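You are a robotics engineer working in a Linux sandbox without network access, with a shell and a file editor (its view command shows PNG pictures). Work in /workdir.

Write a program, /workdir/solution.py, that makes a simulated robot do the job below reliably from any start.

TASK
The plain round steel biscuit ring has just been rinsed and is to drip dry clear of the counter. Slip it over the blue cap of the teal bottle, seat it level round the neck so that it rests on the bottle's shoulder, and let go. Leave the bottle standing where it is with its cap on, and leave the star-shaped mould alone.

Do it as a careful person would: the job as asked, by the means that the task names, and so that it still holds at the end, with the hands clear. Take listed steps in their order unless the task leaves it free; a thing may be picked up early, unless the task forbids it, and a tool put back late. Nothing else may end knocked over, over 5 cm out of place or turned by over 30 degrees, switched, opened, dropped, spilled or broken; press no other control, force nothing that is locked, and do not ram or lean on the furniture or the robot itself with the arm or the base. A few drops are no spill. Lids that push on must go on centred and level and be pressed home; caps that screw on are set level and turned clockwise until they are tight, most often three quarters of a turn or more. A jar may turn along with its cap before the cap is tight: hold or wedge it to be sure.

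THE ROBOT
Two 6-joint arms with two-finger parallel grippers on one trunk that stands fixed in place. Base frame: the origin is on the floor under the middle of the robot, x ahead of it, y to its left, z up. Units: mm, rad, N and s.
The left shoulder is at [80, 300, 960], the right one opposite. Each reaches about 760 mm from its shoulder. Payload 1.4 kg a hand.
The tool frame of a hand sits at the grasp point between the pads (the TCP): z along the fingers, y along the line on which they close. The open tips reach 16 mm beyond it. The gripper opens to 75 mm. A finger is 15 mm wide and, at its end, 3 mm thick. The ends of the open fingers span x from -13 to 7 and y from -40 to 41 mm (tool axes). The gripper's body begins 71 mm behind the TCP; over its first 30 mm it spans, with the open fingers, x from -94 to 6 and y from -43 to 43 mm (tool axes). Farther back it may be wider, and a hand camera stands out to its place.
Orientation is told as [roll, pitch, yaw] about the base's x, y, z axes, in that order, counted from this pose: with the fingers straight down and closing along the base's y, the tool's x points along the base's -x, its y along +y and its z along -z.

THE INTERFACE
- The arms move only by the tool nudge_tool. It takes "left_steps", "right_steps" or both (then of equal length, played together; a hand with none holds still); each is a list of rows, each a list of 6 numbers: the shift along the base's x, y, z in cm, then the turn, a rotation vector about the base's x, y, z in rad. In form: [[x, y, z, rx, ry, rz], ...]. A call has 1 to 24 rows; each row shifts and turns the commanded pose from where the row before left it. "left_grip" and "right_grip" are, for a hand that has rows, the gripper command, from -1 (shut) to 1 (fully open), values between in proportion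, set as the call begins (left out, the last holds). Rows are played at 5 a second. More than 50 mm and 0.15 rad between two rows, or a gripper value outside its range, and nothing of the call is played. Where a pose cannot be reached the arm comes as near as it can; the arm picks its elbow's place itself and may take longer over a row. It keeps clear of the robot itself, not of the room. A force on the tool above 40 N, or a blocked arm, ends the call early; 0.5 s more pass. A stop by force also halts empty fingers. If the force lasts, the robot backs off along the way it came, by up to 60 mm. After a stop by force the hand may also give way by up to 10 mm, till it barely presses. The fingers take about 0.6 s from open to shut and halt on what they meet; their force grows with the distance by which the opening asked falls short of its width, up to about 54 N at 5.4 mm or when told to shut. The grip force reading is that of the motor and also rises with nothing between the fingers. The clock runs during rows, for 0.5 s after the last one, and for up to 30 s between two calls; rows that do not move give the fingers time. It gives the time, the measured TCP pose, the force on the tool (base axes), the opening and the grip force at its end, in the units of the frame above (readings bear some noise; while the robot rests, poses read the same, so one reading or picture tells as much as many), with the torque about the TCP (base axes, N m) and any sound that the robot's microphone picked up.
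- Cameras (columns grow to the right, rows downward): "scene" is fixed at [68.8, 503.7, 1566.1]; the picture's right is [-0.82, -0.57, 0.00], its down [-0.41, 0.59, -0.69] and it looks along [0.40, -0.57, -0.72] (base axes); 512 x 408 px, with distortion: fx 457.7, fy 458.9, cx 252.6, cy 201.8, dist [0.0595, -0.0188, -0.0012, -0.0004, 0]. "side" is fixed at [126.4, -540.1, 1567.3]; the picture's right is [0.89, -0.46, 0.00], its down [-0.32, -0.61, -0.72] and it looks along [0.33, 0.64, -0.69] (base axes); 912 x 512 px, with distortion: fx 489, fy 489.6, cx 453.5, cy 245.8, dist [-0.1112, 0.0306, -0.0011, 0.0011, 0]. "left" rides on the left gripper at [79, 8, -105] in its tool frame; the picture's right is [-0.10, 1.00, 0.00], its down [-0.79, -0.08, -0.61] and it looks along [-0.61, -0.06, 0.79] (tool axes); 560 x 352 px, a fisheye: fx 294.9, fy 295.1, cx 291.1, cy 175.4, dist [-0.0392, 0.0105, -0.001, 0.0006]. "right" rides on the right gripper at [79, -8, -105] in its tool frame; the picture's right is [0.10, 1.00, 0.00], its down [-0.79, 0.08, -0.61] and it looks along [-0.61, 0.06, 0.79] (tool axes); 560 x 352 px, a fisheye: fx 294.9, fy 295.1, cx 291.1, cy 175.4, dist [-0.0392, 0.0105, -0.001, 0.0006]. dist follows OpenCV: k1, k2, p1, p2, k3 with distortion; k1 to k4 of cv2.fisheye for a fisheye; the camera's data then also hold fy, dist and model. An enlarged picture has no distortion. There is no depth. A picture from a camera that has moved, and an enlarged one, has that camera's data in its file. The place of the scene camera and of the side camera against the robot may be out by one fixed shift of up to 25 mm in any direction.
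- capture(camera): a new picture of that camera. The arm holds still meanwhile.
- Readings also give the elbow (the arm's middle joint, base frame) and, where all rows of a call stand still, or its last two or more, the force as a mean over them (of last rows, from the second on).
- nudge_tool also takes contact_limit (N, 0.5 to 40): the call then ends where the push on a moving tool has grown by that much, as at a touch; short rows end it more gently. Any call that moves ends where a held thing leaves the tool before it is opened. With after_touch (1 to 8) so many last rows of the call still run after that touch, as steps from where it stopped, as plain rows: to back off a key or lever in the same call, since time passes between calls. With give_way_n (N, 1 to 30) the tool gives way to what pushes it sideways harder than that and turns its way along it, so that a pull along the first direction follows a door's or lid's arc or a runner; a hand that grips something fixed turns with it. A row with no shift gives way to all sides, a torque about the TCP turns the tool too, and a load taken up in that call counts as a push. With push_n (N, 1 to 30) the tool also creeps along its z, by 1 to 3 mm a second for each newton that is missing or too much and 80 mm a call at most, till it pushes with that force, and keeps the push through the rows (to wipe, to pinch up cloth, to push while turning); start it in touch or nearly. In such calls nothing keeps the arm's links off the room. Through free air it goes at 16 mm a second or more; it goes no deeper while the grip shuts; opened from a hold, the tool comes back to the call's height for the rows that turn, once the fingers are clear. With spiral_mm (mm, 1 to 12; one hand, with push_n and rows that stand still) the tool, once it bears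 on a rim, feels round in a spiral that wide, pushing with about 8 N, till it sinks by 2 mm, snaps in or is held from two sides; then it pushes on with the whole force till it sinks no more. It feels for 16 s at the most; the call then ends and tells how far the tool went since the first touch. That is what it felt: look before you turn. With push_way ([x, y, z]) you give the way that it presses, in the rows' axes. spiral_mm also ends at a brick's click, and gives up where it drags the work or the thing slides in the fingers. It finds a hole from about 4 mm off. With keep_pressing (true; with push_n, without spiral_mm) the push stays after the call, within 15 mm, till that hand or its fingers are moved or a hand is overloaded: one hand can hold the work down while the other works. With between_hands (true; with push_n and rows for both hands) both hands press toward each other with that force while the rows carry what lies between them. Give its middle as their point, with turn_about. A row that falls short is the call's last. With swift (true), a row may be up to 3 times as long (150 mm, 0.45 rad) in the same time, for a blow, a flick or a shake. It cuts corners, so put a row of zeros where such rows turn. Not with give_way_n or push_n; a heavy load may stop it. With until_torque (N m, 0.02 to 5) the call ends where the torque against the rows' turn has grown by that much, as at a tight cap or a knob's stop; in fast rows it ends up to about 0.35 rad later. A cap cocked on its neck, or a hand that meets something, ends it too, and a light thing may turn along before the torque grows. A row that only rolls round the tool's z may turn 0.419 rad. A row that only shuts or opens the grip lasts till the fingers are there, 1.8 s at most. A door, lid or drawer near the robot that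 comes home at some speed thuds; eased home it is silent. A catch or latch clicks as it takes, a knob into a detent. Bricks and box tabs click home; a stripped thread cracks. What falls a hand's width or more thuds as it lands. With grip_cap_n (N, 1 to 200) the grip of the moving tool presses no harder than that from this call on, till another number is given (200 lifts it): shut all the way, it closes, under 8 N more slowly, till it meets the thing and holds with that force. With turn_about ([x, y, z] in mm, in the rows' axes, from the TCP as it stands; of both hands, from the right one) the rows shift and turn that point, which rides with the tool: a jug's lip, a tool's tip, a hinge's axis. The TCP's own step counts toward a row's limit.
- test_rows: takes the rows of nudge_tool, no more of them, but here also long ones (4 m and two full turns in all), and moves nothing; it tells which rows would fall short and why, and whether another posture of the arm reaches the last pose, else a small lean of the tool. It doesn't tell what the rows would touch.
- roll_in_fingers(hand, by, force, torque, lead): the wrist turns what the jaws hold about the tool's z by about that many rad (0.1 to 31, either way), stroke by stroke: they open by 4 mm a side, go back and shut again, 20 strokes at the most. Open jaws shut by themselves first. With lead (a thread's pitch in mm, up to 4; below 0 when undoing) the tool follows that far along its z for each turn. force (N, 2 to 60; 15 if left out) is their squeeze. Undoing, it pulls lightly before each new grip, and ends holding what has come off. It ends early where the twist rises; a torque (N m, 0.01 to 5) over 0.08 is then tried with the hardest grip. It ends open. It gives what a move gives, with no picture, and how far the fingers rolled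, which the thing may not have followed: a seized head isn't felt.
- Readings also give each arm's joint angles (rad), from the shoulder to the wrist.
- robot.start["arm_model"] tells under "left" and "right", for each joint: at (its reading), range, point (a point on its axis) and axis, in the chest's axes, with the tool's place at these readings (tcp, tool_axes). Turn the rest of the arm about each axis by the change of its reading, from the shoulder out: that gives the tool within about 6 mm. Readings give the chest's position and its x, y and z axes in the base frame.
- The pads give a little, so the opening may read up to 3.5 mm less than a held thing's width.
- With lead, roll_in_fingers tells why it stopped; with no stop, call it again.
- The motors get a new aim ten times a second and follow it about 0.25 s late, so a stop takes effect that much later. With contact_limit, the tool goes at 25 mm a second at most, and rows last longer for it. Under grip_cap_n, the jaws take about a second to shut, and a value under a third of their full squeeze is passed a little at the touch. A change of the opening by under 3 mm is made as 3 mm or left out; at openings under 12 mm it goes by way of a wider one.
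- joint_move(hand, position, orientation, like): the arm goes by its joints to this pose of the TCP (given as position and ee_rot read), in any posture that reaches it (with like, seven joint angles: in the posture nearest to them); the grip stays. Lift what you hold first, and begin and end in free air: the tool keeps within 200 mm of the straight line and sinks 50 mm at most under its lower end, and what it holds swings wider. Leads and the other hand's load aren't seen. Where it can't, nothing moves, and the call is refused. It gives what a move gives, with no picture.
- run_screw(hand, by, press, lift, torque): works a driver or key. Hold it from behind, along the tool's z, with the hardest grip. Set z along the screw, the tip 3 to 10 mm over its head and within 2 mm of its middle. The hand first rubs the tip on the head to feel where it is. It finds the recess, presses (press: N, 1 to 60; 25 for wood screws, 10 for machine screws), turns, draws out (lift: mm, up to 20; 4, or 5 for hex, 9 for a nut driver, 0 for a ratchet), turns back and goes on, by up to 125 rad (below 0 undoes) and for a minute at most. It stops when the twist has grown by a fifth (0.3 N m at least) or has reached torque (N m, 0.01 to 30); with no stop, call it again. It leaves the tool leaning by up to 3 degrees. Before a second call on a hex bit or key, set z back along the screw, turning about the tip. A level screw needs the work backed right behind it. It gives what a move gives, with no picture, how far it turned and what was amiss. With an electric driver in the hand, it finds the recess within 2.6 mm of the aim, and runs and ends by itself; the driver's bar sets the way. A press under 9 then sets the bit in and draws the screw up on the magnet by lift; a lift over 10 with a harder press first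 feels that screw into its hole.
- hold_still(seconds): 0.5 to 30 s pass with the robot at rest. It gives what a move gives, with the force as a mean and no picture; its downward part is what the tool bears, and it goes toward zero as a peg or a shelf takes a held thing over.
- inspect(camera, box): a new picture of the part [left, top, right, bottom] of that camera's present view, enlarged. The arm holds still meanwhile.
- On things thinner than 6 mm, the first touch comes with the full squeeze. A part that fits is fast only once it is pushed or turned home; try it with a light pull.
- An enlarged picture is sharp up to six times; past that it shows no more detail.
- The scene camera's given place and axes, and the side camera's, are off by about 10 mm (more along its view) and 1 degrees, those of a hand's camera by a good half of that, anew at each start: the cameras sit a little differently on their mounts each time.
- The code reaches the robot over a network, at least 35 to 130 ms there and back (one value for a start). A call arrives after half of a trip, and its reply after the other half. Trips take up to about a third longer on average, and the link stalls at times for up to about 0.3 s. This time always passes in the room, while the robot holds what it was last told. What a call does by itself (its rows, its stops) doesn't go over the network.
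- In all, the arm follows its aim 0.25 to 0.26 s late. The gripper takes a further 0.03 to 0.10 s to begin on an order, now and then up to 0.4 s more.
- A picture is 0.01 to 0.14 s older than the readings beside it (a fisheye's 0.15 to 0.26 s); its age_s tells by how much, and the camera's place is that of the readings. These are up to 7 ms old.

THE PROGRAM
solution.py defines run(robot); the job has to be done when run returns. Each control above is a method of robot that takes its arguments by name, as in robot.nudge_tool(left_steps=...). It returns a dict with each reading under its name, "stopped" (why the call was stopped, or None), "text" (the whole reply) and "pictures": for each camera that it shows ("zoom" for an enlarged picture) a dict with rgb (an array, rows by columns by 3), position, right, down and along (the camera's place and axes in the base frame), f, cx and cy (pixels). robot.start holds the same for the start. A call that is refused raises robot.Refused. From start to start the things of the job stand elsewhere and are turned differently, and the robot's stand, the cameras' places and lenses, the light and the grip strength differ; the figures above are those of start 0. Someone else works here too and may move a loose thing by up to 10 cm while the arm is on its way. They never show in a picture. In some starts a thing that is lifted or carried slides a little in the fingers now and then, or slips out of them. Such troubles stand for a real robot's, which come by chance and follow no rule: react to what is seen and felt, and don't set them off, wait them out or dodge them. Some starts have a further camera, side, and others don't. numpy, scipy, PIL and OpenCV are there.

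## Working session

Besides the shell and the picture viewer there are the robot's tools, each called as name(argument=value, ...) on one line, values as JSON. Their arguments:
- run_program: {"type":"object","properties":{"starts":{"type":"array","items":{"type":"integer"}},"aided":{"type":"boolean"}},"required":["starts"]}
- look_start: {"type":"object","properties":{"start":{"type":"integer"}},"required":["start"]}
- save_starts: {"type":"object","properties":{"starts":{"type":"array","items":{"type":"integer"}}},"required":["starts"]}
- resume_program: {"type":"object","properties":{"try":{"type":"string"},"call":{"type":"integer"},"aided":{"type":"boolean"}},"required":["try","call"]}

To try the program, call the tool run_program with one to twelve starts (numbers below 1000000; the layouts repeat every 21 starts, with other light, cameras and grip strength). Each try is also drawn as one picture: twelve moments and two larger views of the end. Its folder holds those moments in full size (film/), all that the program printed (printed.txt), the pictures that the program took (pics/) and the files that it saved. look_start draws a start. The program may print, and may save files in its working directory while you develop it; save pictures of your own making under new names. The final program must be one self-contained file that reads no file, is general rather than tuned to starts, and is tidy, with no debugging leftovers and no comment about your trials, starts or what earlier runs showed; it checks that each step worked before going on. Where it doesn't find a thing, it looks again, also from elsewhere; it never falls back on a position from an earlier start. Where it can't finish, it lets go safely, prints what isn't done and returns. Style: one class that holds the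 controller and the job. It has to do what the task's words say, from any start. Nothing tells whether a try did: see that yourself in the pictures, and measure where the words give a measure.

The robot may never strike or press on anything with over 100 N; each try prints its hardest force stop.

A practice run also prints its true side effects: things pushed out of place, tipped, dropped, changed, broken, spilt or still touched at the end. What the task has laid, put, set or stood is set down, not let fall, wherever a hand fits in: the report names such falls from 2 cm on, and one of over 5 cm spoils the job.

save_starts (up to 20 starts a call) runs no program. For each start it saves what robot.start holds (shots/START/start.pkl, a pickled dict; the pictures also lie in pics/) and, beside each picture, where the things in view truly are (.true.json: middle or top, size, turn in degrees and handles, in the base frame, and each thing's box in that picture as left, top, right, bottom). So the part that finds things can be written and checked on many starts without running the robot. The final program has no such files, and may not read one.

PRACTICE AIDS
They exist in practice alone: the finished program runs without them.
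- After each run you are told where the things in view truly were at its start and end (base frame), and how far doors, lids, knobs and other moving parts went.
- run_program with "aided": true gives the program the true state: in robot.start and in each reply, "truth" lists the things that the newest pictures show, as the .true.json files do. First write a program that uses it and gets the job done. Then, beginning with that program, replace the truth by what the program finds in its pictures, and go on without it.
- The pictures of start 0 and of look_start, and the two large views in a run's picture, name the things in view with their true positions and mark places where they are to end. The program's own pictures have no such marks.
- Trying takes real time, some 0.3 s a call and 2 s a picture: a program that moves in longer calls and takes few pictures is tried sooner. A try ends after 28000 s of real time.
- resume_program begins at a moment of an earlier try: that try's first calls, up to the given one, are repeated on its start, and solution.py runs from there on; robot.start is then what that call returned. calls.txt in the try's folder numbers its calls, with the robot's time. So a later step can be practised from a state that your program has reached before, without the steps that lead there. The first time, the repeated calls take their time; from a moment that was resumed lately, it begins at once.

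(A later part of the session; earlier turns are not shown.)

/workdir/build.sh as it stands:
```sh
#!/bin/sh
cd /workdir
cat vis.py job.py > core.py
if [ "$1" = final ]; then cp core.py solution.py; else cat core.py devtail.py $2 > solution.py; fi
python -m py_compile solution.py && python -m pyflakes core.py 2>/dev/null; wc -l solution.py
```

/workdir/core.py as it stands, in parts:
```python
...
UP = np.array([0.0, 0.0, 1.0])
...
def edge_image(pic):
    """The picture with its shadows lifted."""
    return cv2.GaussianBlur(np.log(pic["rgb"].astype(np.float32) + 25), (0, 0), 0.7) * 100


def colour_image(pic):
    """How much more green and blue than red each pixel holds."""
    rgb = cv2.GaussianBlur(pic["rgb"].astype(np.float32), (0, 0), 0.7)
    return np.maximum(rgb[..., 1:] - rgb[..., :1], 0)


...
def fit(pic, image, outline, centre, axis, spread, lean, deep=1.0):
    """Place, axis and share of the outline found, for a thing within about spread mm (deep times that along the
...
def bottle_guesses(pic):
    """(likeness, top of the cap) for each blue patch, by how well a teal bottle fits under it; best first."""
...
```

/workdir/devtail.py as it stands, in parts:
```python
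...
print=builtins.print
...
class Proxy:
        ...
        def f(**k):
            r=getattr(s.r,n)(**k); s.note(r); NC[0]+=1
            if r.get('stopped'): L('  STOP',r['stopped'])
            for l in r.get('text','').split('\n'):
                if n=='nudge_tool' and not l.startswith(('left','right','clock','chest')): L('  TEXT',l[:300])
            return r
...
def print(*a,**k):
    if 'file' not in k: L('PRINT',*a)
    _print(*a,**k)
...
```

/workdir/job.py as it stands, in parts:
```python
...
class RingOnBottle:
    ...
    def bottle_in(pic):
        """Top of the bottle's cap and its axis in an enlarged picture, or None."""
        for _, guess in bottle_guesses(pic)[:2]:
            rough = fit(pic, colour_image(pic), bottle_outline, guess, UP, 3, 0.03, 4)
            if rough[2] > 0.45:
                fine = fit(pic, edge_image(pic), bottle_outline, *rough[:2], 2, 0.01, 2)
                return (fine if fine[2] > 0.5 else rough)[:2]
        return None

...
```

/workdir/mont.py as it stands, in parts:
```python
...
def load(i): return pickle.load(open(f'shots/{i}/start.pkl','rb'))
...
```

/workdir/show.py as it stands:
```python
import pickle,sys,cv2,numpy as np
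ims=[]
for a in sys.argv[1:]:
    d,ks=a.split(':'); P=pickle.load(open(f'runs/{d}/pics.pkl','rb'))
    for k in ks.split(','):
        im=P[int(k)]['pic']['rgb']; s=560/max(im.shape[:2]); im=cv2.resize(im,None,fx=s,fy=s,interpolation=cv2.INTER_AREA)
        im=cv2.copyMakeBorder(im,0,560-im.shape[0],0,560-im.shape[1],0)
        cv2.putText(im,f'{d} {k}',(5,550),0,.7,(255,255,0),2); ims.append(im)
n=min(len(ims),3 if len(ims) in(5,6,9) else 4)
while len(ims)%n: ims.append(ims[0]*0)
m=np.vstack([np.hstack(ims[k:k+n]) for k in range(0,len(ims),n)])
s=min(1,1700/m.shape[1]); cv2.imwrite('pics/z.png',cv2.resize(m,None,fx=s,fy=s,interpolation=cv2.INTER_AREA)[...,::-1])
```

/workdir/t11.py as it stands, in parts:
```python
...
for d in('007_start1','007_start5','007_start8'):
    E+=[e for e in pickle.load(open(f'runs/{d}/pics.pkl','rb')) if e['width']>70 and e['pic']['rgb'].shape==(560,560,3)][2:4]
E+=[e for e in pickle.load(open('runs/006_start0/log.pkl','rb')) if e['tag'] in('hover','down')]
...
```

run_program(starts=[0,8], aided=true)

```text
start 0: the program ran to its end; ended at 52 s after 34 calls; force stops 0; side effects: none; picture: runs/010_start0/film.png
truly, at the start (base frame, mm): round biscuit mould middle [590.0, -10.0, 909.0], turned -90.0 degrees; hand gel bottle middle [530.0, 120.0, 958.0], turned -90.0 degrees; coin middle [550.0, -250.0, 901.0], turned -90.0 degrees; fried pastel middle [582.0, 292.0, 916.0], turned -85.0 degrees; pastel tray middle [580.0, 400.0, 907.0], turned -90.0 degrees; fried pastel middle [579.0, 400.0, 916.0], turned -87.0 degrees; debit card middle [520.0, -100.0, 900.0], turned -78.0 degrees; lid middle [530.0, 120.0, 1011.0], turned -90.0 degrees; fried pastel middle [580.0, 509.0, 916.0], turned -88.0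 degrees; star biscuit mould middle [630.0, -143.0, 909.0], turned -90.0 degrees; terminal confirm key middle [707.0, -248.0, 931.0], slid to -0.0 (shut 0.0, open 4.0); terminal zero key middle [707.0, -220.0, 931.0], slid to -0.0 (shut 0.0, open 4.0); terminal clear key middle [707.0, -192.0, 931.0], slid to -0.0 (shut 0.0, open 4.0); cash drawer middle [646.0, -550.0, 941.0], slid to 0.0 (shut 0.0, open 272.0); terminal nine key middle [732.0, -248.0, 931.0], slid to -0.0 (shut 0.0, open 4.0); terminal eight key middle [732.0, -220.0, 931.0], slid to -0.0 (shut 0.0, open 4.0)
truly, at the end (base frame, mm): round biscuit mould middle [531.0, 120.0, 992.0], turned -81.0 degrees; hand gel bottle middle [530.0, 120.0, 958.0], turned -90.0 degrees; lid middle [530.0, 120.0, 1011.0], turned -90.0 degrees; coin middle [550.0, -250.0, 901.0], turned -90.0 degrees; debit card middle [520.0, -100.0, 900.0], turned -78.0 degrees; fried pastel middle [582.0, 292.0, 916.0], turned -85.0 degrees; fried pastel middle [579.0, 400.0, 916.0], turned -87.0 degrees; pastel tray middle [580.0, 400.0, 907.0], turned -90.0 degrees; star biscuit mould middle [630.0, -143.0, 909.0], turned -90.0 degrees; terminal confirm key middle [707.0, -248.0, 931.0], slid to -0.0 (shut 0.0, open 4.0); terminal zero key middle [707.0, -220.0, 931.0], slid to -0.0 (shut 0.0, open 4.0); terminal clear key middle [707.0, -192.0, 931.0], slid to -0.0 (shut 0.0, open 4.0); cash drawer middle [646.0, -550.0, 941.0], slid to 0.0 (shut 0.0, open 272.0); fried pastel middle [580.0, 509.0, 916.0], turned -88.0 degrees; terminal nine key middle [732.0, -248.0, 931.0], slid to -0.0 (shut 0.0, open 4.0); terminal eight key middle [732.0, -220.0, 931.0], slid to -0.0 (shut 0.0, open 4.0)
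truly, parts that move: terminal confirm key slides from 0 (shut) to 4 (open) mm: -0 at the start, -0 to -0 on the way, -0 at the end; terminal zero key slides from 0 (shut) to 4 (open) mm: -0 at the start, -0 to -0 on the way, -0 at the end; terminal clear key slides from 0 (shut) to 4 (open) mm: -0 at the start, -0 to -0 on the way, -0 at the end; cash drawer slides from 0 (shut) to 272 (open) mm: 0 at the start, 0 to 0 on the way, 0 at the end; terminal nine key slides from 0 (shut) to 4 (open) mm: -0 at the start, -0 to -0 on the way, -0 at the end; terminal eight key slides from 0 (shut) to 4 (open) mm: -0 at the start, -0 to -0 on the way, -0 at the end; terminal seven key slides from 0 (shut) to 4 (open) mm: -0 at the start, -0 to -0 on the way, -0 at the end; terminal four key slides from 0 (shut) to 4 (open) mm: -0 at the start, -0 to -0 on the way, -0 at the end
The ring rests level on the bottle's shoulder.

start 8: the program ran to its end; ended at 171 s after 171 calls; force stops 0; side effects: none; picture: runs/010_start8/film.png
truly, at the start (base frame, mm): round biscuit mould middle [640.0, -110.0, 909.0], turned -90.0 degrees; hand gel bottle middle [580.0, 20.0, 958.0], turned -90.0 degrees; debit card middle [570.0, -200.0, 900.0], turned -78.0 degrees; coin middle [600.0, -350.0, 901.0], turned -90.0 degrees; pastel tray middle [630.0, 300.0, 907.0], turned -90.0 degrees; fried pastel middle [629.0, 300.0, 916.0], turned -87.0 degrees; fried pastel middle [630.0, 409.0, 916.0], turned -88.0 degrees; fried pastel middle [632.0, 192.0, 916.0], turned -85.0 degrees; star biscuit mould middle [680.0, -243.0, 909.0], turned -90.0 degrees; lid middle [580.0, 20.0, 1011.0], turned -90.0 degrees; terminal clear key middle [757.0, -292.0, 931.0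], slid to -0.0 (shut 0.0, open 4.0); terminal zero key middle [757.0, -320.0, 931.0], slid to -0.0 (shut 0.0, open 4.0); terminal confirm key middle [757.0, -348.0, 931.0], slid to -0.0 (shut 0.0, open 4.0); warm display switch middle [579.0, 630.0, 945.0], turned to 0.0 degrees (shut 0.0, open 60.0); terminal seven key middle [782.0, -292.0, 931.0], slid to -0.0 (shut 0.0, open 4.0); terminal eight key middle [782.0, -320.0, 931.0], slid to -0.0 (shut 0.0, open 4.0)
truly, at the end (base frame, mm): round biscuit mould middle [580.0, 20.0, 992.0], turned -76.0 degrees; hand gel bottle middle [580.0, 20.0, 958.0], turned -90.0 degrees; pastel tray middle [630.0, 300.0, 907.0], turned -90.0 degrees; fried pastel middle [629.0, 300.0, 916.0], turned -87.0 degrees; fried pastel middle [630.0, 409.0, 916.0], turned -88.0 degrees; fried pastel middle [632.0, 192.0, 916.0], turned -85.0 degrees; lid middle [580.0, 20.0, 1011.0], turned -90.0 degrees; debit card middle [570.0, -200.0, 900.0], turned -78.0 degrees; warm display switch middle [579.0, 630.0, 945.0], turned to 0.0 degrees (shut 0.0, open 60.0); coin middle [600.0, -350.0, 901.0], turned -90.0 degrees; star biscuit mould middle [680.0, -243.0, 909.0], turned -90.0 degrees
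truly, parts that move: terminal clear key slides from 0 (shut) to 4 (open) mm: -0 at the start, -0 to -0 on the way, -0 at the end; terminal zero key slides from 0 (shut) to 4 (open) mm: -0 at the start, -0 to -0 on the way, -0 at the end; terminal confirm key slides from 0 (shut) to 4 (open) mm: -0 at the start, -0 to -0 on the way, -0 at the end; warm display switch turns from 0 (shut) to 60 (open) degrees: 0 at the start, 0 to 0 on the way, 0 at the end; terminal seven key slides from 0 (shut) to 4 (open) mm: -0 at the start, -0 to -0 on the way, -0 at the end; terminal eight key slides from 0 (shut) to 4 (open) mm: -0 at the start, -0 to -0 on the way, -0 at the end; terminal four key slides from 0 (shut) to 4 (open) mm: -0 at the start, -0 to -0 on the way, -0 at the end
Setback: the bottle isn't where it was
Setback: the bottle isn't where it was
Setback: the bottle isn't where it was
Setback: the bottle isn't where it was
Setback: the bottle isn't where it was
Setback: the bottle isn't where it was
Not done: the ring isn't seated on the bottle.
```

```bash
cd /workdir && cat runs/010_start0/log.txt | cut -c1-190; echo ======; head -120 runs/010_start8/log.txt | cut -c1-190 | tail -75
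```

```text
[0] survey t=0.0
[1]  pic#0 scene  true ring [590. -10. 909.] cap [ 530.  120. 1019.]
[2]  pic#1 scene zoom true ring [590. -10. 909.] cap [ 530.  120. 1019.]
    fit cap [ 524.1  120.4 1015. ] err [-5.9  0.4 -4. ] ax [-0.1 -0.1] true 0 q 0.71
    fit cap [ 522.8  121.6 1016.6] err [-7.2  1.6 -2.4] ax [-0.1 -0.3] true 0 q 0.68
    fit ring [520.9 113.4 992.7] err [-69.1 123.4  83.7] ax [0.  0.4] true 0 q 0.35
      -> q 0.35
    fit ring [525.2 117.5 999.4] err [-64.8 127.5  90.4] ax [ 17.2 -13.9] true 0 q 0.38
      -> q 0.11
[3]  pic#2 scene zoom true ring [590. -10. 909.] cap [ 530.  120. 1019.]
    fit ring [574.8   0.5 916.6] err [-15.2  10.5   7.6] ax [ 0.4 -1. ] true 0 q 0.80
      -> q 0.80
    fit ring [574.6   0.8 916.9] err [-15.4  10.8   7.9] ax [ 0.4 -1. ] true 0 q 0.81
      -> q 0.81
[3] pick t=0.0
plan left 38 12 True
[3] stand_back t=0.0
[4]  to [306.1 299.8 985.8] tilt 15.0 err [-1.   0.1  3. ] [-0.1 -0.2  0.5] F [2.9, -0.5, 1.0] w 75.1
[5]  to [ 345.4  134.1 1086.6] tilt 30.0 err [ 0.1  0.9 -1.3] [0.2 0.3 0.1] F [-2.0, 1.8, -1.8] w 75.1
[6]  to [ 404.5   56.6 1092.4] tilt 32.0 err [ 1.8 -0.3 -0.9] [-0.4  0.2 -0.1] F [-3.3, 3.3, -4.2] w 75.1
[7]  pic#3 left zoom camoff [  78.9    8.  -105.5] true ring [590. -10. 909.] cap [ 530.  120. 1019.]
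    fit None [ 402.9   59.9 1094.1] ax [-46.3  15.1] q 0.93
    fit ring [571.3   0.6 920.1] err [-18.7  10.6  11.1] ax [-1.4  1.6] true 0 q 0.41
      -> q 0.12
    fit ring [583.7 -22.  912. ] err [ -6.3 -12.    3. ] ax [1.8 0.6] true 0 q 0.92
      -> q 0.92
    bias [-1.  -1.5  0.6] mount [ 2.3  2.4 -4.5]
[8]  pic#4 left  camoff [  78.9    8.  -105.5] true ring [590. -10. 909.] cap [ 530.  120. 1019.]
[9]  pic#5 left zoom camoff [  78.9    8.  -105.5] true ring [590. -10. 909.] cap [ 530.  120. 1019.]
    fit cap [ 538.9  111.3 1020.9] err [ 8.9 -8.7  1.9] ax [-0.9  0.6] true 0 q 0.76
    fit cap [ 538.   111.3 1021.4] err [ 8.  -8.7  2.4] ax [-0.9  0.5] true 0 q 0.91
plan left 41 0 True
[10]  to [ 538.8   10.5 1022.3] tilt 39.5 err [0.2 0.6 5. ] [ 0.  -0.   0.1] F [-6.3, 3.2, -3.8] w 75.1
[11]  pic#6 left zoom camoff [  78.8    7.4 -105.3] true ring [590. -10. 909.] cap [ 530.  120. 1019.]
    fit ring [596.6 -13.3 915.5] err [ 6.6 -3.3  6.5] ax [-0.9  0.6] true 0 q 0.80
      -> q 0.80
    fit ring [596.6 -13.3 915.5] err [ 6.6 -3.3  6.5] ax [-0.9  0.6] true 0 q 0.80
      -> q 0.80
    bias [-1.  -0.5  0.6] mount [ 2.3  2.4 -4.5]
[12]  to [574.1  -0.1 960. ] tilt 41.0 err [ 1.5 -0.5  5.5] [-0.1 -0.5 -0.1] F [-0.4, -0.6, 1.7] w 75.1
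[13]  pic#7 left zoom camoff [  78.9    8.1 -105.2] true ring [590. -10. 909.] cap [ 530.  120. 1019.]
    fit ring [595.6  -9.3 913. ] err [5.6 0.7 4. ] ax [-0.2 -0.1] true 0 q 0.68
      -> q 0.68
    fit ring [595.6  -9.3 913. ] err [5.6 0.7 4. ] ax [-0.2 -0.1] true 0 q 0.68
      -> q 0.68
    fit ring [554.6  15.6 916.4] err [-35.4  25.6   7.4] ax [3.  0.3] true 0 q 0.38
      -> q 0.11
    bias [-0.9 -0.4  0.5] mount [ 2.3  2.4 -4.5]
[13] grasp t=17.8
[14]  to [587.6  -4.8 918.4] tilt 41.0 err [-0.4 -0.3  3.9] [-0.1 -0.  -0.2] F [-0.3, 0.6, 2.5] w 75.1
[15]  to [587.6  -4.8 918.4] tilt 41.0 err [ 0.2 -0.3  3.2] [-0.  -0.2 -0. ] F [0.9, -0.6, 1.4] w 75.1
[16]  to [587.6  -4.8 918.4] tilt 41.0 err [-0.  -0.5  2.9] [-0.1 -0.   0.1] F [-3.0, 1.2, 0.5] w 75.1
[17]  to [587.6  -4.8 918.4] tilt 41.0 err [ 0.5 -0.6  2.3] [-0.2 -0.2 -0. ] F [4.9, -3.2, 0.7] w 75.1
[18]  pic#8 left zoom camoff [  78.8    8.  -105. ] true ring [590. -10. 909.] cap [ 530.  120. 1019.]
    fit ring [595.5  -9.1 913. ] err [5.5 0.9 4. ] ax [-0.5  0.5] true 0 q 0.77
      -> q 0.77
[20]  pic#9 left zoom camoff [  78.7    7.9 -105.2] true ring [589. -10. 910.] cap [ 530.  120. 1019.]
    fit ring [594.8  -9.  914.1] err [5.8 1.  4.1] ax [-0.5  0.3] true 0 q 0.72
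      -> q 0.72
    held [ 8.  -0.  -6.3] [-0.3 -0.1]
[21]  to [587.9  -4.9 945.3] tilt 41.3 err [0.3 0.1 3.3] [-0.2 -0.3 -0.1] F [-4.0, 1.2, -0.6] w 50.5
[22]  to [ 536.1   25.5 1072.9] tilt 42.8 err [ 2.4 -1.5 -0.8] [ 0.2  0.2 -0. ] F [0.7, -0.1, -0.6] w 50.5
[22] slip_over t=32.2
[22] face_bottle t=32.2
[23]  to [ 496.2  127.8 1079.2] tilt 41.0 err [-0.5 -0.8  0.5] [ 0.1  0.3 -0.1] F [4.6, -2.3, 2.6] w 50.5
[24]  pic#10 left zoom camoff [  78.7    7.8 -105.2] true ring [ 497.  124. 1071.] cap [ 530.  120. 1019.]
    fit ring [ 503.1  123.9 1073.4] err [ 6.1 -0.1  2.4] ax [-0.  -0.1] true 1 q 0.84
      -> q 0.84
    held [ 8.1 -0.1 -6.3] [-0.3 -0.1]
    fit cap [ 536.9  118.  1022.5] err [ 6.9 -2.   3.5] ax [-0.4  0.2] true 0 q 0.75
    fit cap [ 536.8  118.  1022.6] err [ 6.8 -2.   3.6] ax [-0.2  0.2] true 0 q 0.86
    bias [-1.  -0.1  0.6] mount [ 2.3  2.4 -4.5]
[25]  to [ 529.2  121.2 1048.8] tilt 40.7 err [-1.4 -0.3 -2.3] [ 0.2  0.5 -0.2] F [-5.8, 2.2, -2.9] w 50.5
[26]  pic#11 left zoom camoff [  78.7    8.1 -105.6] true ring [ 530.  118. 1038.] cap [ 530.  120. 1019.]
    fit ring [ 534.9  118.5 1040.4] err [4.9 0.5 2.4] ax [ 0.5 -0.3] true 1 q 0.85
      -> q 0.85
    held [ 7.6  0.4 -6. ] [-0.3 -0.3]
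    fit cap [ 536.4  120.2 1022.1] err [6.4 0.2 3.1] ax [-0.  -0.1] true 0 q 0.84
    LIE [  2.2 -18.4   0.5] rel [-0.8 -2.1 18.4] ax [0.5 0.1] true [ 0.7 -1.9 19. ] 1
    bias [-0.9 -0.1  0.5] mount [ 2.3  2.4 -4.5]
[26] seat t=37.0
[27]  to [ 529.2  122.5 1008.6] tilt 40.7 err [-0.7 -0.6  0.7] [ 0.   0.1 -0.2] F [5.2, -2.3, 2.1] w 50.5
[28]  pic#12 left zoom camoff [  78.6    7.9 -105.4] true ring [ 531.  118. 1000.] cap [ 530.  120. 1019.]
    fit ring [ 535.8  119.2 1003.2] err [4.8 1.2 3.2] ax [0.  0.3] true 1 q 0.69
      -> q 0.69
    fit ring [ 535.8  119.2 1003.2] err [4.8 1.2 3.2] ax [0.  0.3] true 1 q 0.68
      -> q 0.68
    fit ring [ 535.8  119.2 1003.2] err [4.8 1.2 3.2] ax [0.  0.3] true 1 q 0.67
      -> q 0.67
    held [ 7.8  0.1 -6. ] [-0.5 -0. ]
    fit cap [ 536.5  120.5 1022.2] err [6.5 0.5 3.2] ax [-0.1 -0.1] true 0 q 0.83
    LIE [ 1.5 19.   0.4] rel [ -0.2  -1.5 -19. ] ax [-0.   0.4] true [  1.6  -1.5 -19. ] 1
    bias [-0.8 -0.1  0.4] mount [ 2.3  2.4 -4.5]
[29]  to [529.2 123.2 996.8] tilt 40.5 err [-0.9 -0.2  3.9] [-0.1 -0.1  0. ] F [4.3, -1.8, 2.1] w 50.5
[30]  pic#13 left zoom camoff [  78.8    8.4 -105. ] true ring [531. 120. 992.] cap [ 530.  120. 1019.]
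    fit ring [535.8 120.7 994.2] err [4.8 0.7 2.2] ax [ 0. -0.] true 0 q 0.73
      -> q 0.73
    held [ 7.9  0.5 -6.4] [-0.3 -0. ]
    fit cap [ 536.6  120.3 1021.9] err [6.6 0.3 2.9] ax [-0.2  0.1] true 0 q 0.77
    LIE [ 1.  27.7  0.2] rel [ -0.9   0.1 -27.7] ax [0.2 0. ] true [  0.9   0.4 -27. ] 0
    bias [-0.8  0.1  0.4] mount [ 2.3  2.4 -4.5]
[30] release t=42.9
[31] check t=46.1
[31] face_bottle t=46.1
[32]  to [ 494.6  136.2 1078.2] tilt 41.0 err [-0.3  0.5 -0.2] [ 0.  -0.3 -0.1] F [0.3, -0.3, -0.7] w 74.5
[33]  pic#14 left zoom camoff [  78.7    7.9 -105.2] true ring [531. 120. 992.] cap [ 530.  120. 1019.]
    fit cap [ 536.4  118.3 1022.2] err [ 6.4 -1.7  3.2] ax [-0.   0.1] true 0 q 0.60
    fit cap [ 536.7  118.  1022.1] err [ 6.7 -2.   3.1] ax [-0.  -0.1] true 0 q 0.67
    fit ring [535.7 118.7 994.9] err [ 4.7 -1.3  2.9] ax [ 0.6 -0.1] true 1 q 0.78
      -> q 0.78
    fit ring [535.4 118.8 995.2] err [ 4.4 -1.2  3.2] ax [ 0.4 -0. ] true 1 q 0.77
      -> q 0.77
    LIE [ 1.2 27.2  0.6] rel [ -1.1   0.2 -27.2] ax [0.6 0.2] true [  0.9   0.4 -27. ] 1
[33] stand_back t=47.9
[34]  to [ 369.1  183.8 1092.1] tilt 30.0 err [-0.9  0.1  1.7] [ 0.1 -0.6  0.2] F [1.6, -0.5, 1.8] w 74.5
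PRINT The ring rests level on the bottle's shoulder.
end 51.5 34
======
    bias [ 1.2 -0.7 -0.9] mount [-1.6 -5.6  3.1]
[13] grasp t=18.3
[14]  to [ 636.3 -115.3  915.4] tilt 49.0 err [1.2 0.7 4.1] [-0.  -0.2 -0. ] F [-0.2, 0.1, 2.2] w 75.0
[15]  to [ 636.3 -115.3  915.4] tilt 49.0 err [0.9 0.8 3.6] [-0.  -0.2 -0. ] F [1.6, 0.3, 1.5] w 75.0
[16]  to [ 636.3 -115.3  915.4] tilt 49.0 err [0.9 0.5 3.4] [-0.  -0.1 -0. ] F [0.0, 0.6, 1.0] w 75.0
[17]  to [ 636.3 -115.3  915.4] tilt 49.0 err [0.6 0.5 3. ] [-0.  -0.1 -0. ] F [0.1, -0.1, 2.2] w 75.0
[18]  pic#8 right zoom camoff [  79.8   -8.1 -104.3] true ring [ 640. -110.  909.] cap [ 580.   20. 1019.]
    fit ring [ 644.8 -112.   908.9] err [ 4.8 -2.  -0.1] ax [-0.2  0.1] true 0 q 0.91
      -> q 0.91
[19]  to [ 636.2 -114.8  914.4] tilt 49.1 err [ 0.2 -0.1  2.1] [ 0.   0.1 -0.1] F [0.8, 1.0, 2.3] w 75.0
[20]  to [ 636.2 -114.8  914.4] tilt 49.1 err [ 0.2 -0.1  2. ] [ 0.   0.1 -0.1] F [0.6, 1.1, 1.9] w 75.0
[21]  pic#9 right zoom camoff [  79.8   -8.1 -104.6] true ring [ 640. -110.  909.] cap [ 580.   20. 1019.]
    fit ring [ 644.5 -112.   909.1] err [ 4.5 -2.   0.1] ax [-0.3  0.1] true 0 q 0.86
      -> q 0.86
[23]  pic#10 right zoom camoff [  79.5   -7.8 -104.3] true ring [ 640. -110.  909.] cap [ 580.   20. 1019.]
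    fit ring [ 645.  -111.5  908.8] err [ 5.  -1.5 -0.2] ax [-0.   0.2] true 0 q 0.80
      -> q 0.80
    held [ 9.1  0.3 -5.7] [0.2 0.1]
[24]  to [ 636.4 -114.5  939.5] tilt 49.1 err [ 0.6 -0.1 -3.5] [-0.1  0.4  0. ] F [3.1, 1.3, -1.3] w 48.8
[25]  to [ 579.3 -132.8 1069.9] tilt 49.1 err [ 1.1  1.1 -2. ] [-0.1  0.1  0.1] F [-0.7, -1.0, -1.7] w 48.8
[25] slip_over t=36.4
[25] face_bottle t=36.4
[26]  to [ 542.9   -7.2 1069.4] tilt 49.0 err [-0.6  0.7  1.1] [ 0.2 -0.  -0. ] F [-6.0, -4.2, -3.9] w 48.8
[27]  pic#11 right zoom camoff [  79.9   -8.1 -104.4] true ring [ 544.   -1. 1064.] cap [ 580.   20. 1019.]
    fit ring [ 549.9   -1.8 1064.7] err [ 5.9 -0.8  0.7] ax [-0.1 -0.1] true 0 q 0.92
      -> q 0.92
    held [ 9.   0.1 -5.8] [0.  0.1]
    fit cap [ 590.3   21.2 1018.9] err [10.3  1.2 -0.1] ax [-0.5 -0.5] true 0 q 0.47
    fit cap [ 586.3   19.  1020.8] err [ 6.3 -1.   1.8] ax [-0.3 -0.3] true 0 q 0.85
    bias [ 1.3 -0.3 -1. ] mount [-1.6 -5.6  3.1]
[28]  to [ 578.2   13.9 1046. ] tilt 50.5 err [-0.7 -0.9 -0.5] [-0.3  0.4 -0.1] F [-4.7, -3.1, -2.3] w 48.8
[29]  pic#12 right zoom camoff [  79.8   -7.8 -104.5] true ring [ 579.   21. 1039.] cap [ 580.   20. 1019.]
    fit ring [ 585.3   17.7 1040. ] err [ 6.3 -3.3  1. ] ax [-1.  -0.5] true 1 q 0.91
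      -> q 0.91
    held [ 9.  -0.  -5.6] [-0.   0.2]
    fit cap [ 586.8   17.2 1021.2] err [ 6.8 -2.8  2.2] ax [ 0.1 -0.1] true 0 q 0.89
    LIE [  1.6 -18.8   1.2] rel [-0.9  1.2 18.8] ax [-1.2  0.2] true [-0.3  1.4 20. ] 1
    bias [ 1.4 -0.3 -1. ] mount [-1.6 -5.6  3.1]
[29] seat t=41.5
[30]  to [ 579.1   12.5 1007.3] tilt 49.0 err [-0.3 -0.4 -0.8] [-0.1 -0.2 -0.2] F [5.0, 4.6, 1.8] w 48.8
[31]  pic#13 right zoom camoff [  79.9   -7.9 -104.5] true ring [580.  19. 999.] cap [ 580.   20. 1019.]
    fit ring [ 586.3   16.7 1000.8] err [ 6.3 -2.3  1.8] ax [-0.1  0.1] true 0 q 0.79
      -> q 0.79
    held [ 8.8  0.1 -5.7] [0.  0.2]
    fit cap [ 585.8   17.4 1021.1] err [ 5.8 -2.6  2.1] ax [-0.   0.2] true 0 q 0.86
    LIE [ 0.7 20.2  0.1] rel [  0.1  -0.8 -20.2] ax [-0.1  0. ] true [ -0.5  -0.9 -20. ] 0
    bias [ 1.3 -0.4 -0.9] mount [-1.6 -5.6  3.1]
[32]  to [578.3  12.6 995.2] tilt 49.0 err [ 0.5 -0.1  3.7] [ 0.5 -0.5 -0. ] F [4.9, 2.5, 1.4] w 48.8
[33]  pic#14 right zoom camoff [  79.8   -7.7 -104.9] true ring [580.  20. 992.] cap [ 580.   20. 1019.]
    fit ring [586.2  17.2 993.3] err [ 6.2 -2.8  1.3] ax [-0.5 -0.5] true 1 q 0.79
      -> q 0.79
    held [ 8.7  0.1 -5.7] [0.1 0.1]
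    fit cap [ 586.    17.  1020.8] err [ 6.  -3.   1.8] ax [0.1 0. ] true 0 q 0.86
    LIE [ 0.2 27.5  0.7] rel [  0.2   0.  -27.5] ax [-0.7 -0.1] true [  0.   0. -27.] 1
    bias [ 1.3 -0.5 -1. ] mount [-1.6 -5.6  3.1]
[33] release t=46.9
[34] check t=49.8
[34] face_bottle t=49.8
[35]  to [ 541.1  -10.  1070.3] tilt 49.0 err [-0.7 -0.2 -0.9] [ 0.3 -0.3  0.1] F [1.2, -0.4, -2.4] w 74.8
[36]  pic#15 right zoom camoff [  79.6   -7.8 -104.6] true ring [580.  20. 992.] cap [ 580.   20. 1019.]
    fit cap [ 591.4   21.5 1018.8] err [11.4  1.5 -0.2] ax [-0.6 -0.3] true 0 q 0.34
[37]  pic#16 right  camoff [  79.5   -7.8 -104.6] true ring [580.  20. 992.] cap [ 580.   20. 1019.]
[38]  pic#17 right zoom camoff [  79.5   -7.8 -104.6] true ring [580.  20. 992.] cap [ 580.   20. 1019.]
    fit cap [ 592.    21.8 1018.6] err [12.   1.8 -0.4] ax [-0.9 -0.4] true 0 q 0.34
[39]  to [ 541.1  -10.  1070.3] tilt 49.0 err [-1.7 -0.9  0.3] [ 0.  -0.1  0.1] F [-1.8, -1.6, 0.0] w 74.8
[40]  pic#18 right zoom camoff [  79.5   -7.9 -105. ] true ring [580.  20. 992.] cap [ 580.   20. 1019.]
    fit cap [ 591.1   21.3 1018.5] err [11.1  1.3 -0.5] ax [-0.5 -0.2] true 0 q 0.32
[41]  pic#19 right  camoff [  79.5   -7.9 -105. ] true ring [580.  20. 992.] cap [ 580.   20. 1019.]
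[42]  pic#20 right zoom camoff [  79.5   -7.9 -105. ] true ring [580.  20. 992.] cap [ 580.   20. 1019.]
    fit cap [ 593.1   22.4 1017.7] err [13.1  2.4 -1.3] ax [-1.4 -0.6] true 0 q 0.38
[43]  to [ 541.1  -10.  1070.3] tilt 49.0 err [-0.9 -0.7  0.9] [ 0.1  0.  -0.1] F [-5.1, -2.6, -4.1] w 74.8
[44]  pic#21 right zoom camoff [  79.8   -7.9 -104.6] true ring [580.  20. 992.] cap [ 580.   20. 1019.]
    fit cap [ 592.8   21.8 1017.6] err [12.8  1.8 -1.4] ax [-1.  -0.3] true 0 q 0.35
[45]  pic#22 scene  true ring [580.  20. 992.] cap [ 580.   20. 1019.]
[46]  pic#23 scene zoom true ring [580.  20. 992.] cap [ 580.   20. 1019.]
```

```bash
cd /workdir && python show.py 010_start8:11,15,23 010_start0:10,14,13; grep -A3 "pic#23" runs/010_start8/log.txt | cut -c1-150
```

```text
[46]  pic#23 scene zoom true ring [580.  20. 992.] cap [ 580.   20. 1019.]
    fit cap [ 587.7   26.5 1011.1] err [ 7.7  6.5 -7.9] ax [-0.4  0.8] true 0 q 0.65
    fit cap [ 587.2   26.8 1011.9] err [ 7.2  6.8 -7.1] ax [-0.4  0.6] true 0 q 0.91
[47]  to [ 542.7   -0.8 1061.4] tilt 49.0 err [ 0.2 -0.3  2. ] [-0.  -0.2  0.2] F [-5.4, -3.6, -4.3] w 74.8
```

View /workdir/pics/z.png

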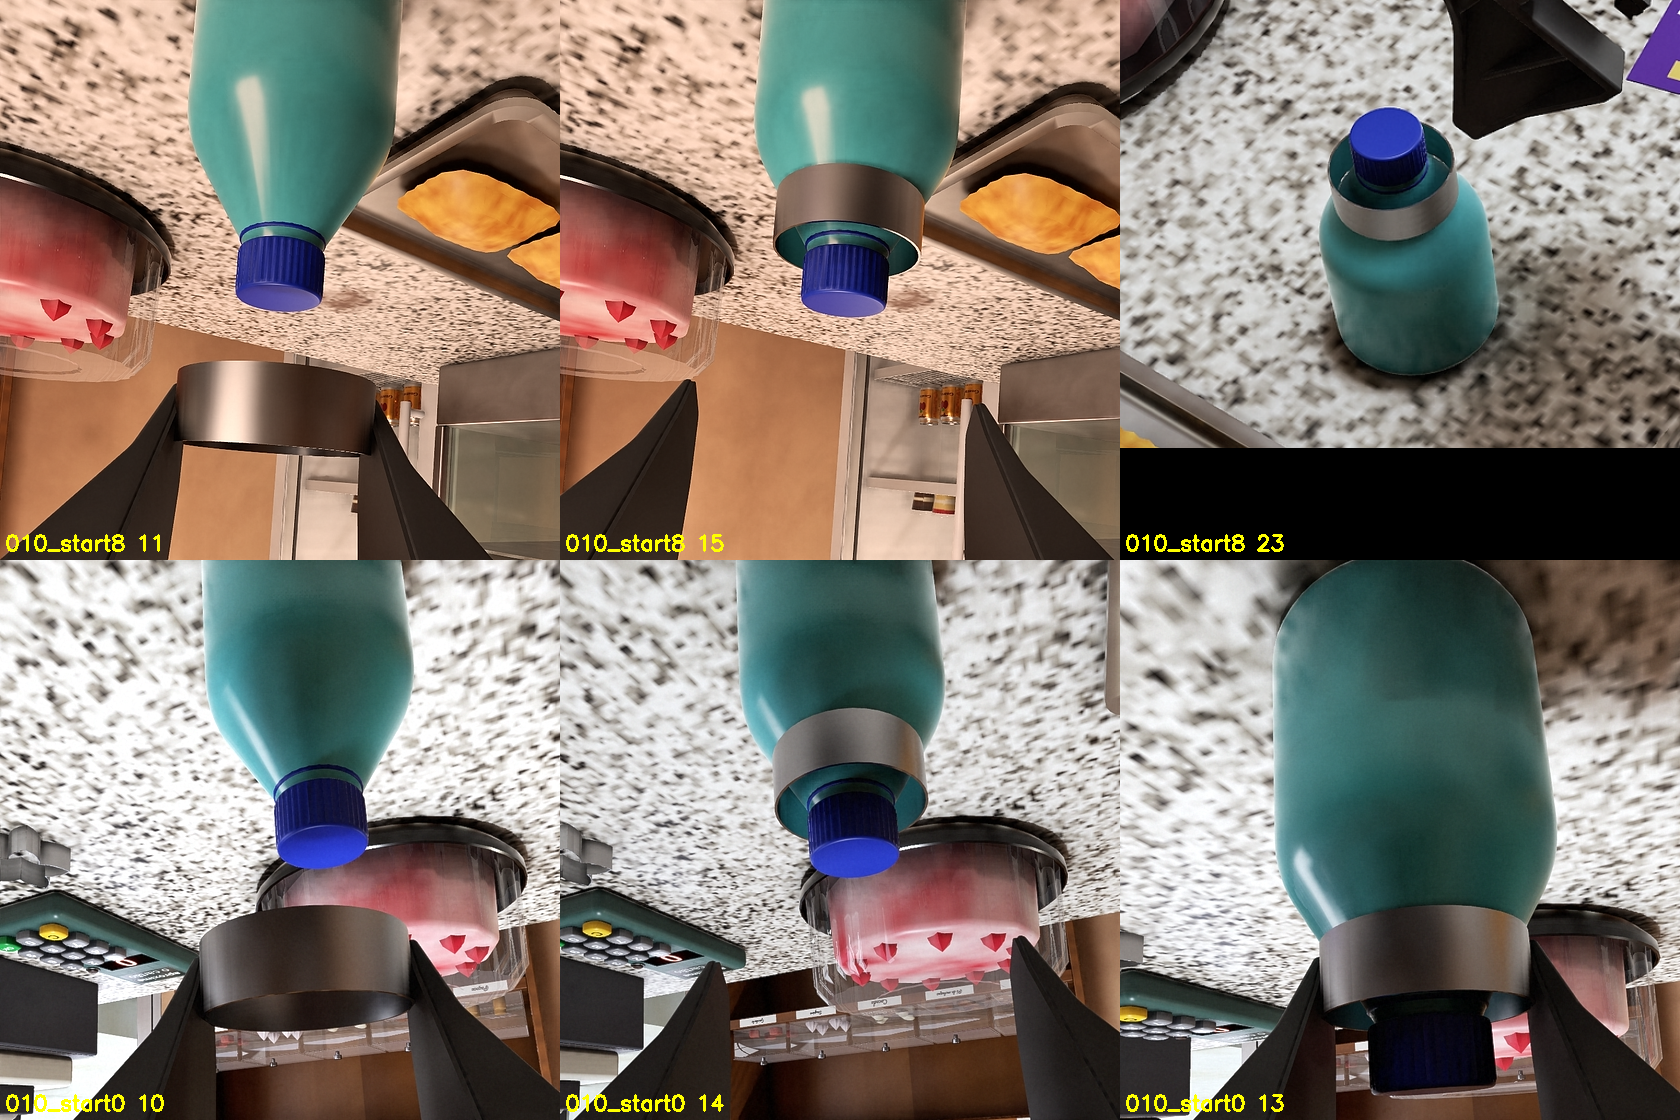

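```bash
cd /workdir && python - <<'EOF'
s=open('job.py').read()
s=s.replace('''            if rough[2] > 0.45:
                fine = fit(pic, edge_image(pic), bottle_outline, *rough[:2], 2, 0.01, 2)
                return (fine if fine[2] > 0.5 else rough)[:2]
''','''            fine = fit(pic, edge_image(pic), bottle_outline, *rough[:2], 2, 0.01, 3)
            for top, axis, quality in (fine, rough):
                if quality > 0.5:
                    return top, axis
''')
open('job.py','w').write(s)
EOF
./build.sh; cat > t12.py <<'EOF'
import pickle,numpy as np,sys
from core import *
np.set_printoptions(suppress=True,precision=1,linewidth=170)
for d,ks in (('010_start8',(1,5,11,15,17,18,20,21,23,25,30,40)),('010_start0',(1,5,10,14))):
    P=pickle.load(open(f'runs/{d}/pics.pkl','rb'))
    for k in ks:
        e=P[k]; pic=e['pic']; G=bottle_guesses(pic)
        for l,g in G[:2]:
            r=fit(pic,colour_image(pic),bottle_outline,g,UP,3,.03,4); f=fit(pic,edge_image(pic),bottle_outline,*r[:2],2,.01,3)
            print(d,k,round(l,2),g-e['cap'][0],round(r[2],2),f[0]-e['cap'][0],round(f[2],2))
EOF
python t12.py
```

```text
861 solution.py
010_start8 1 1.0 [ 33.  -17.9 -45.5] 0.76 [ 10.3   3.8 -11.7] 0.85
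010_start8 5 1.0 [ 29.2  20.4 -13. ] 0.57 [ 7.3 -0.4  2.7] 0.91
010_start8 11 1.0 [24.4  8.8 -8.4] 0.47 [ 6.1 -1.1  1.9] 0.89
010_start8 15 0.83 [17.7  4.3 -5.2] 0.34 [ 6.1 -1.5  2.1] 0.72
010_start8 17 0.87 [15.6  3.  -4.2] 0.34 [ 5.8 -1.6  2.3] 0.82
010_start8 18 0.83 [16.6  3.6 -5.1] 0.32 [ 6.1 -1.5  1.7] 0.74
010_start8 20 0.87 [16.8  3.7 -5.2] 0.38 [ 5.4 -1.9  2.2] 0.63
010_start8 21 0.84 [22.7  6.9 -7.9] 0.35 [ 6.2 -1.9  1.6] 0.7
010_start8 23 0.84 [ 5.4  8.6 -4.8] 0.65 [ 6.9  7.  -6.7] 0.92
010_start8 30 0.84 [ 18.   -3.4 -22.8] 0.65 [ 8.4  5.6 -8.8] 0.85
010_start8 40 0.84 [17.9  5.5 -5.2] 0.33 [ 5.5 -0.5  1.7] 0.75
010_start0 1 1.0 [ 10.8 -13.5 -24.8] 0.71 [-8.   2.2 -1.4] 0.69
010_start0 5 0.98 [15.6 -8.2 -1.9] 0.76 [ 8.  -8.7  2.4] 0.91
010_start0 10 1.0 [15.8 -5.5 -2.8] 0.75 [ 6.8 -2.   3.6] 0.86
010_start0 14 0.86 [ 9.4 -3.8 -0.3] 0.6 [ 6.7 -2.   3.1] 0.65
```

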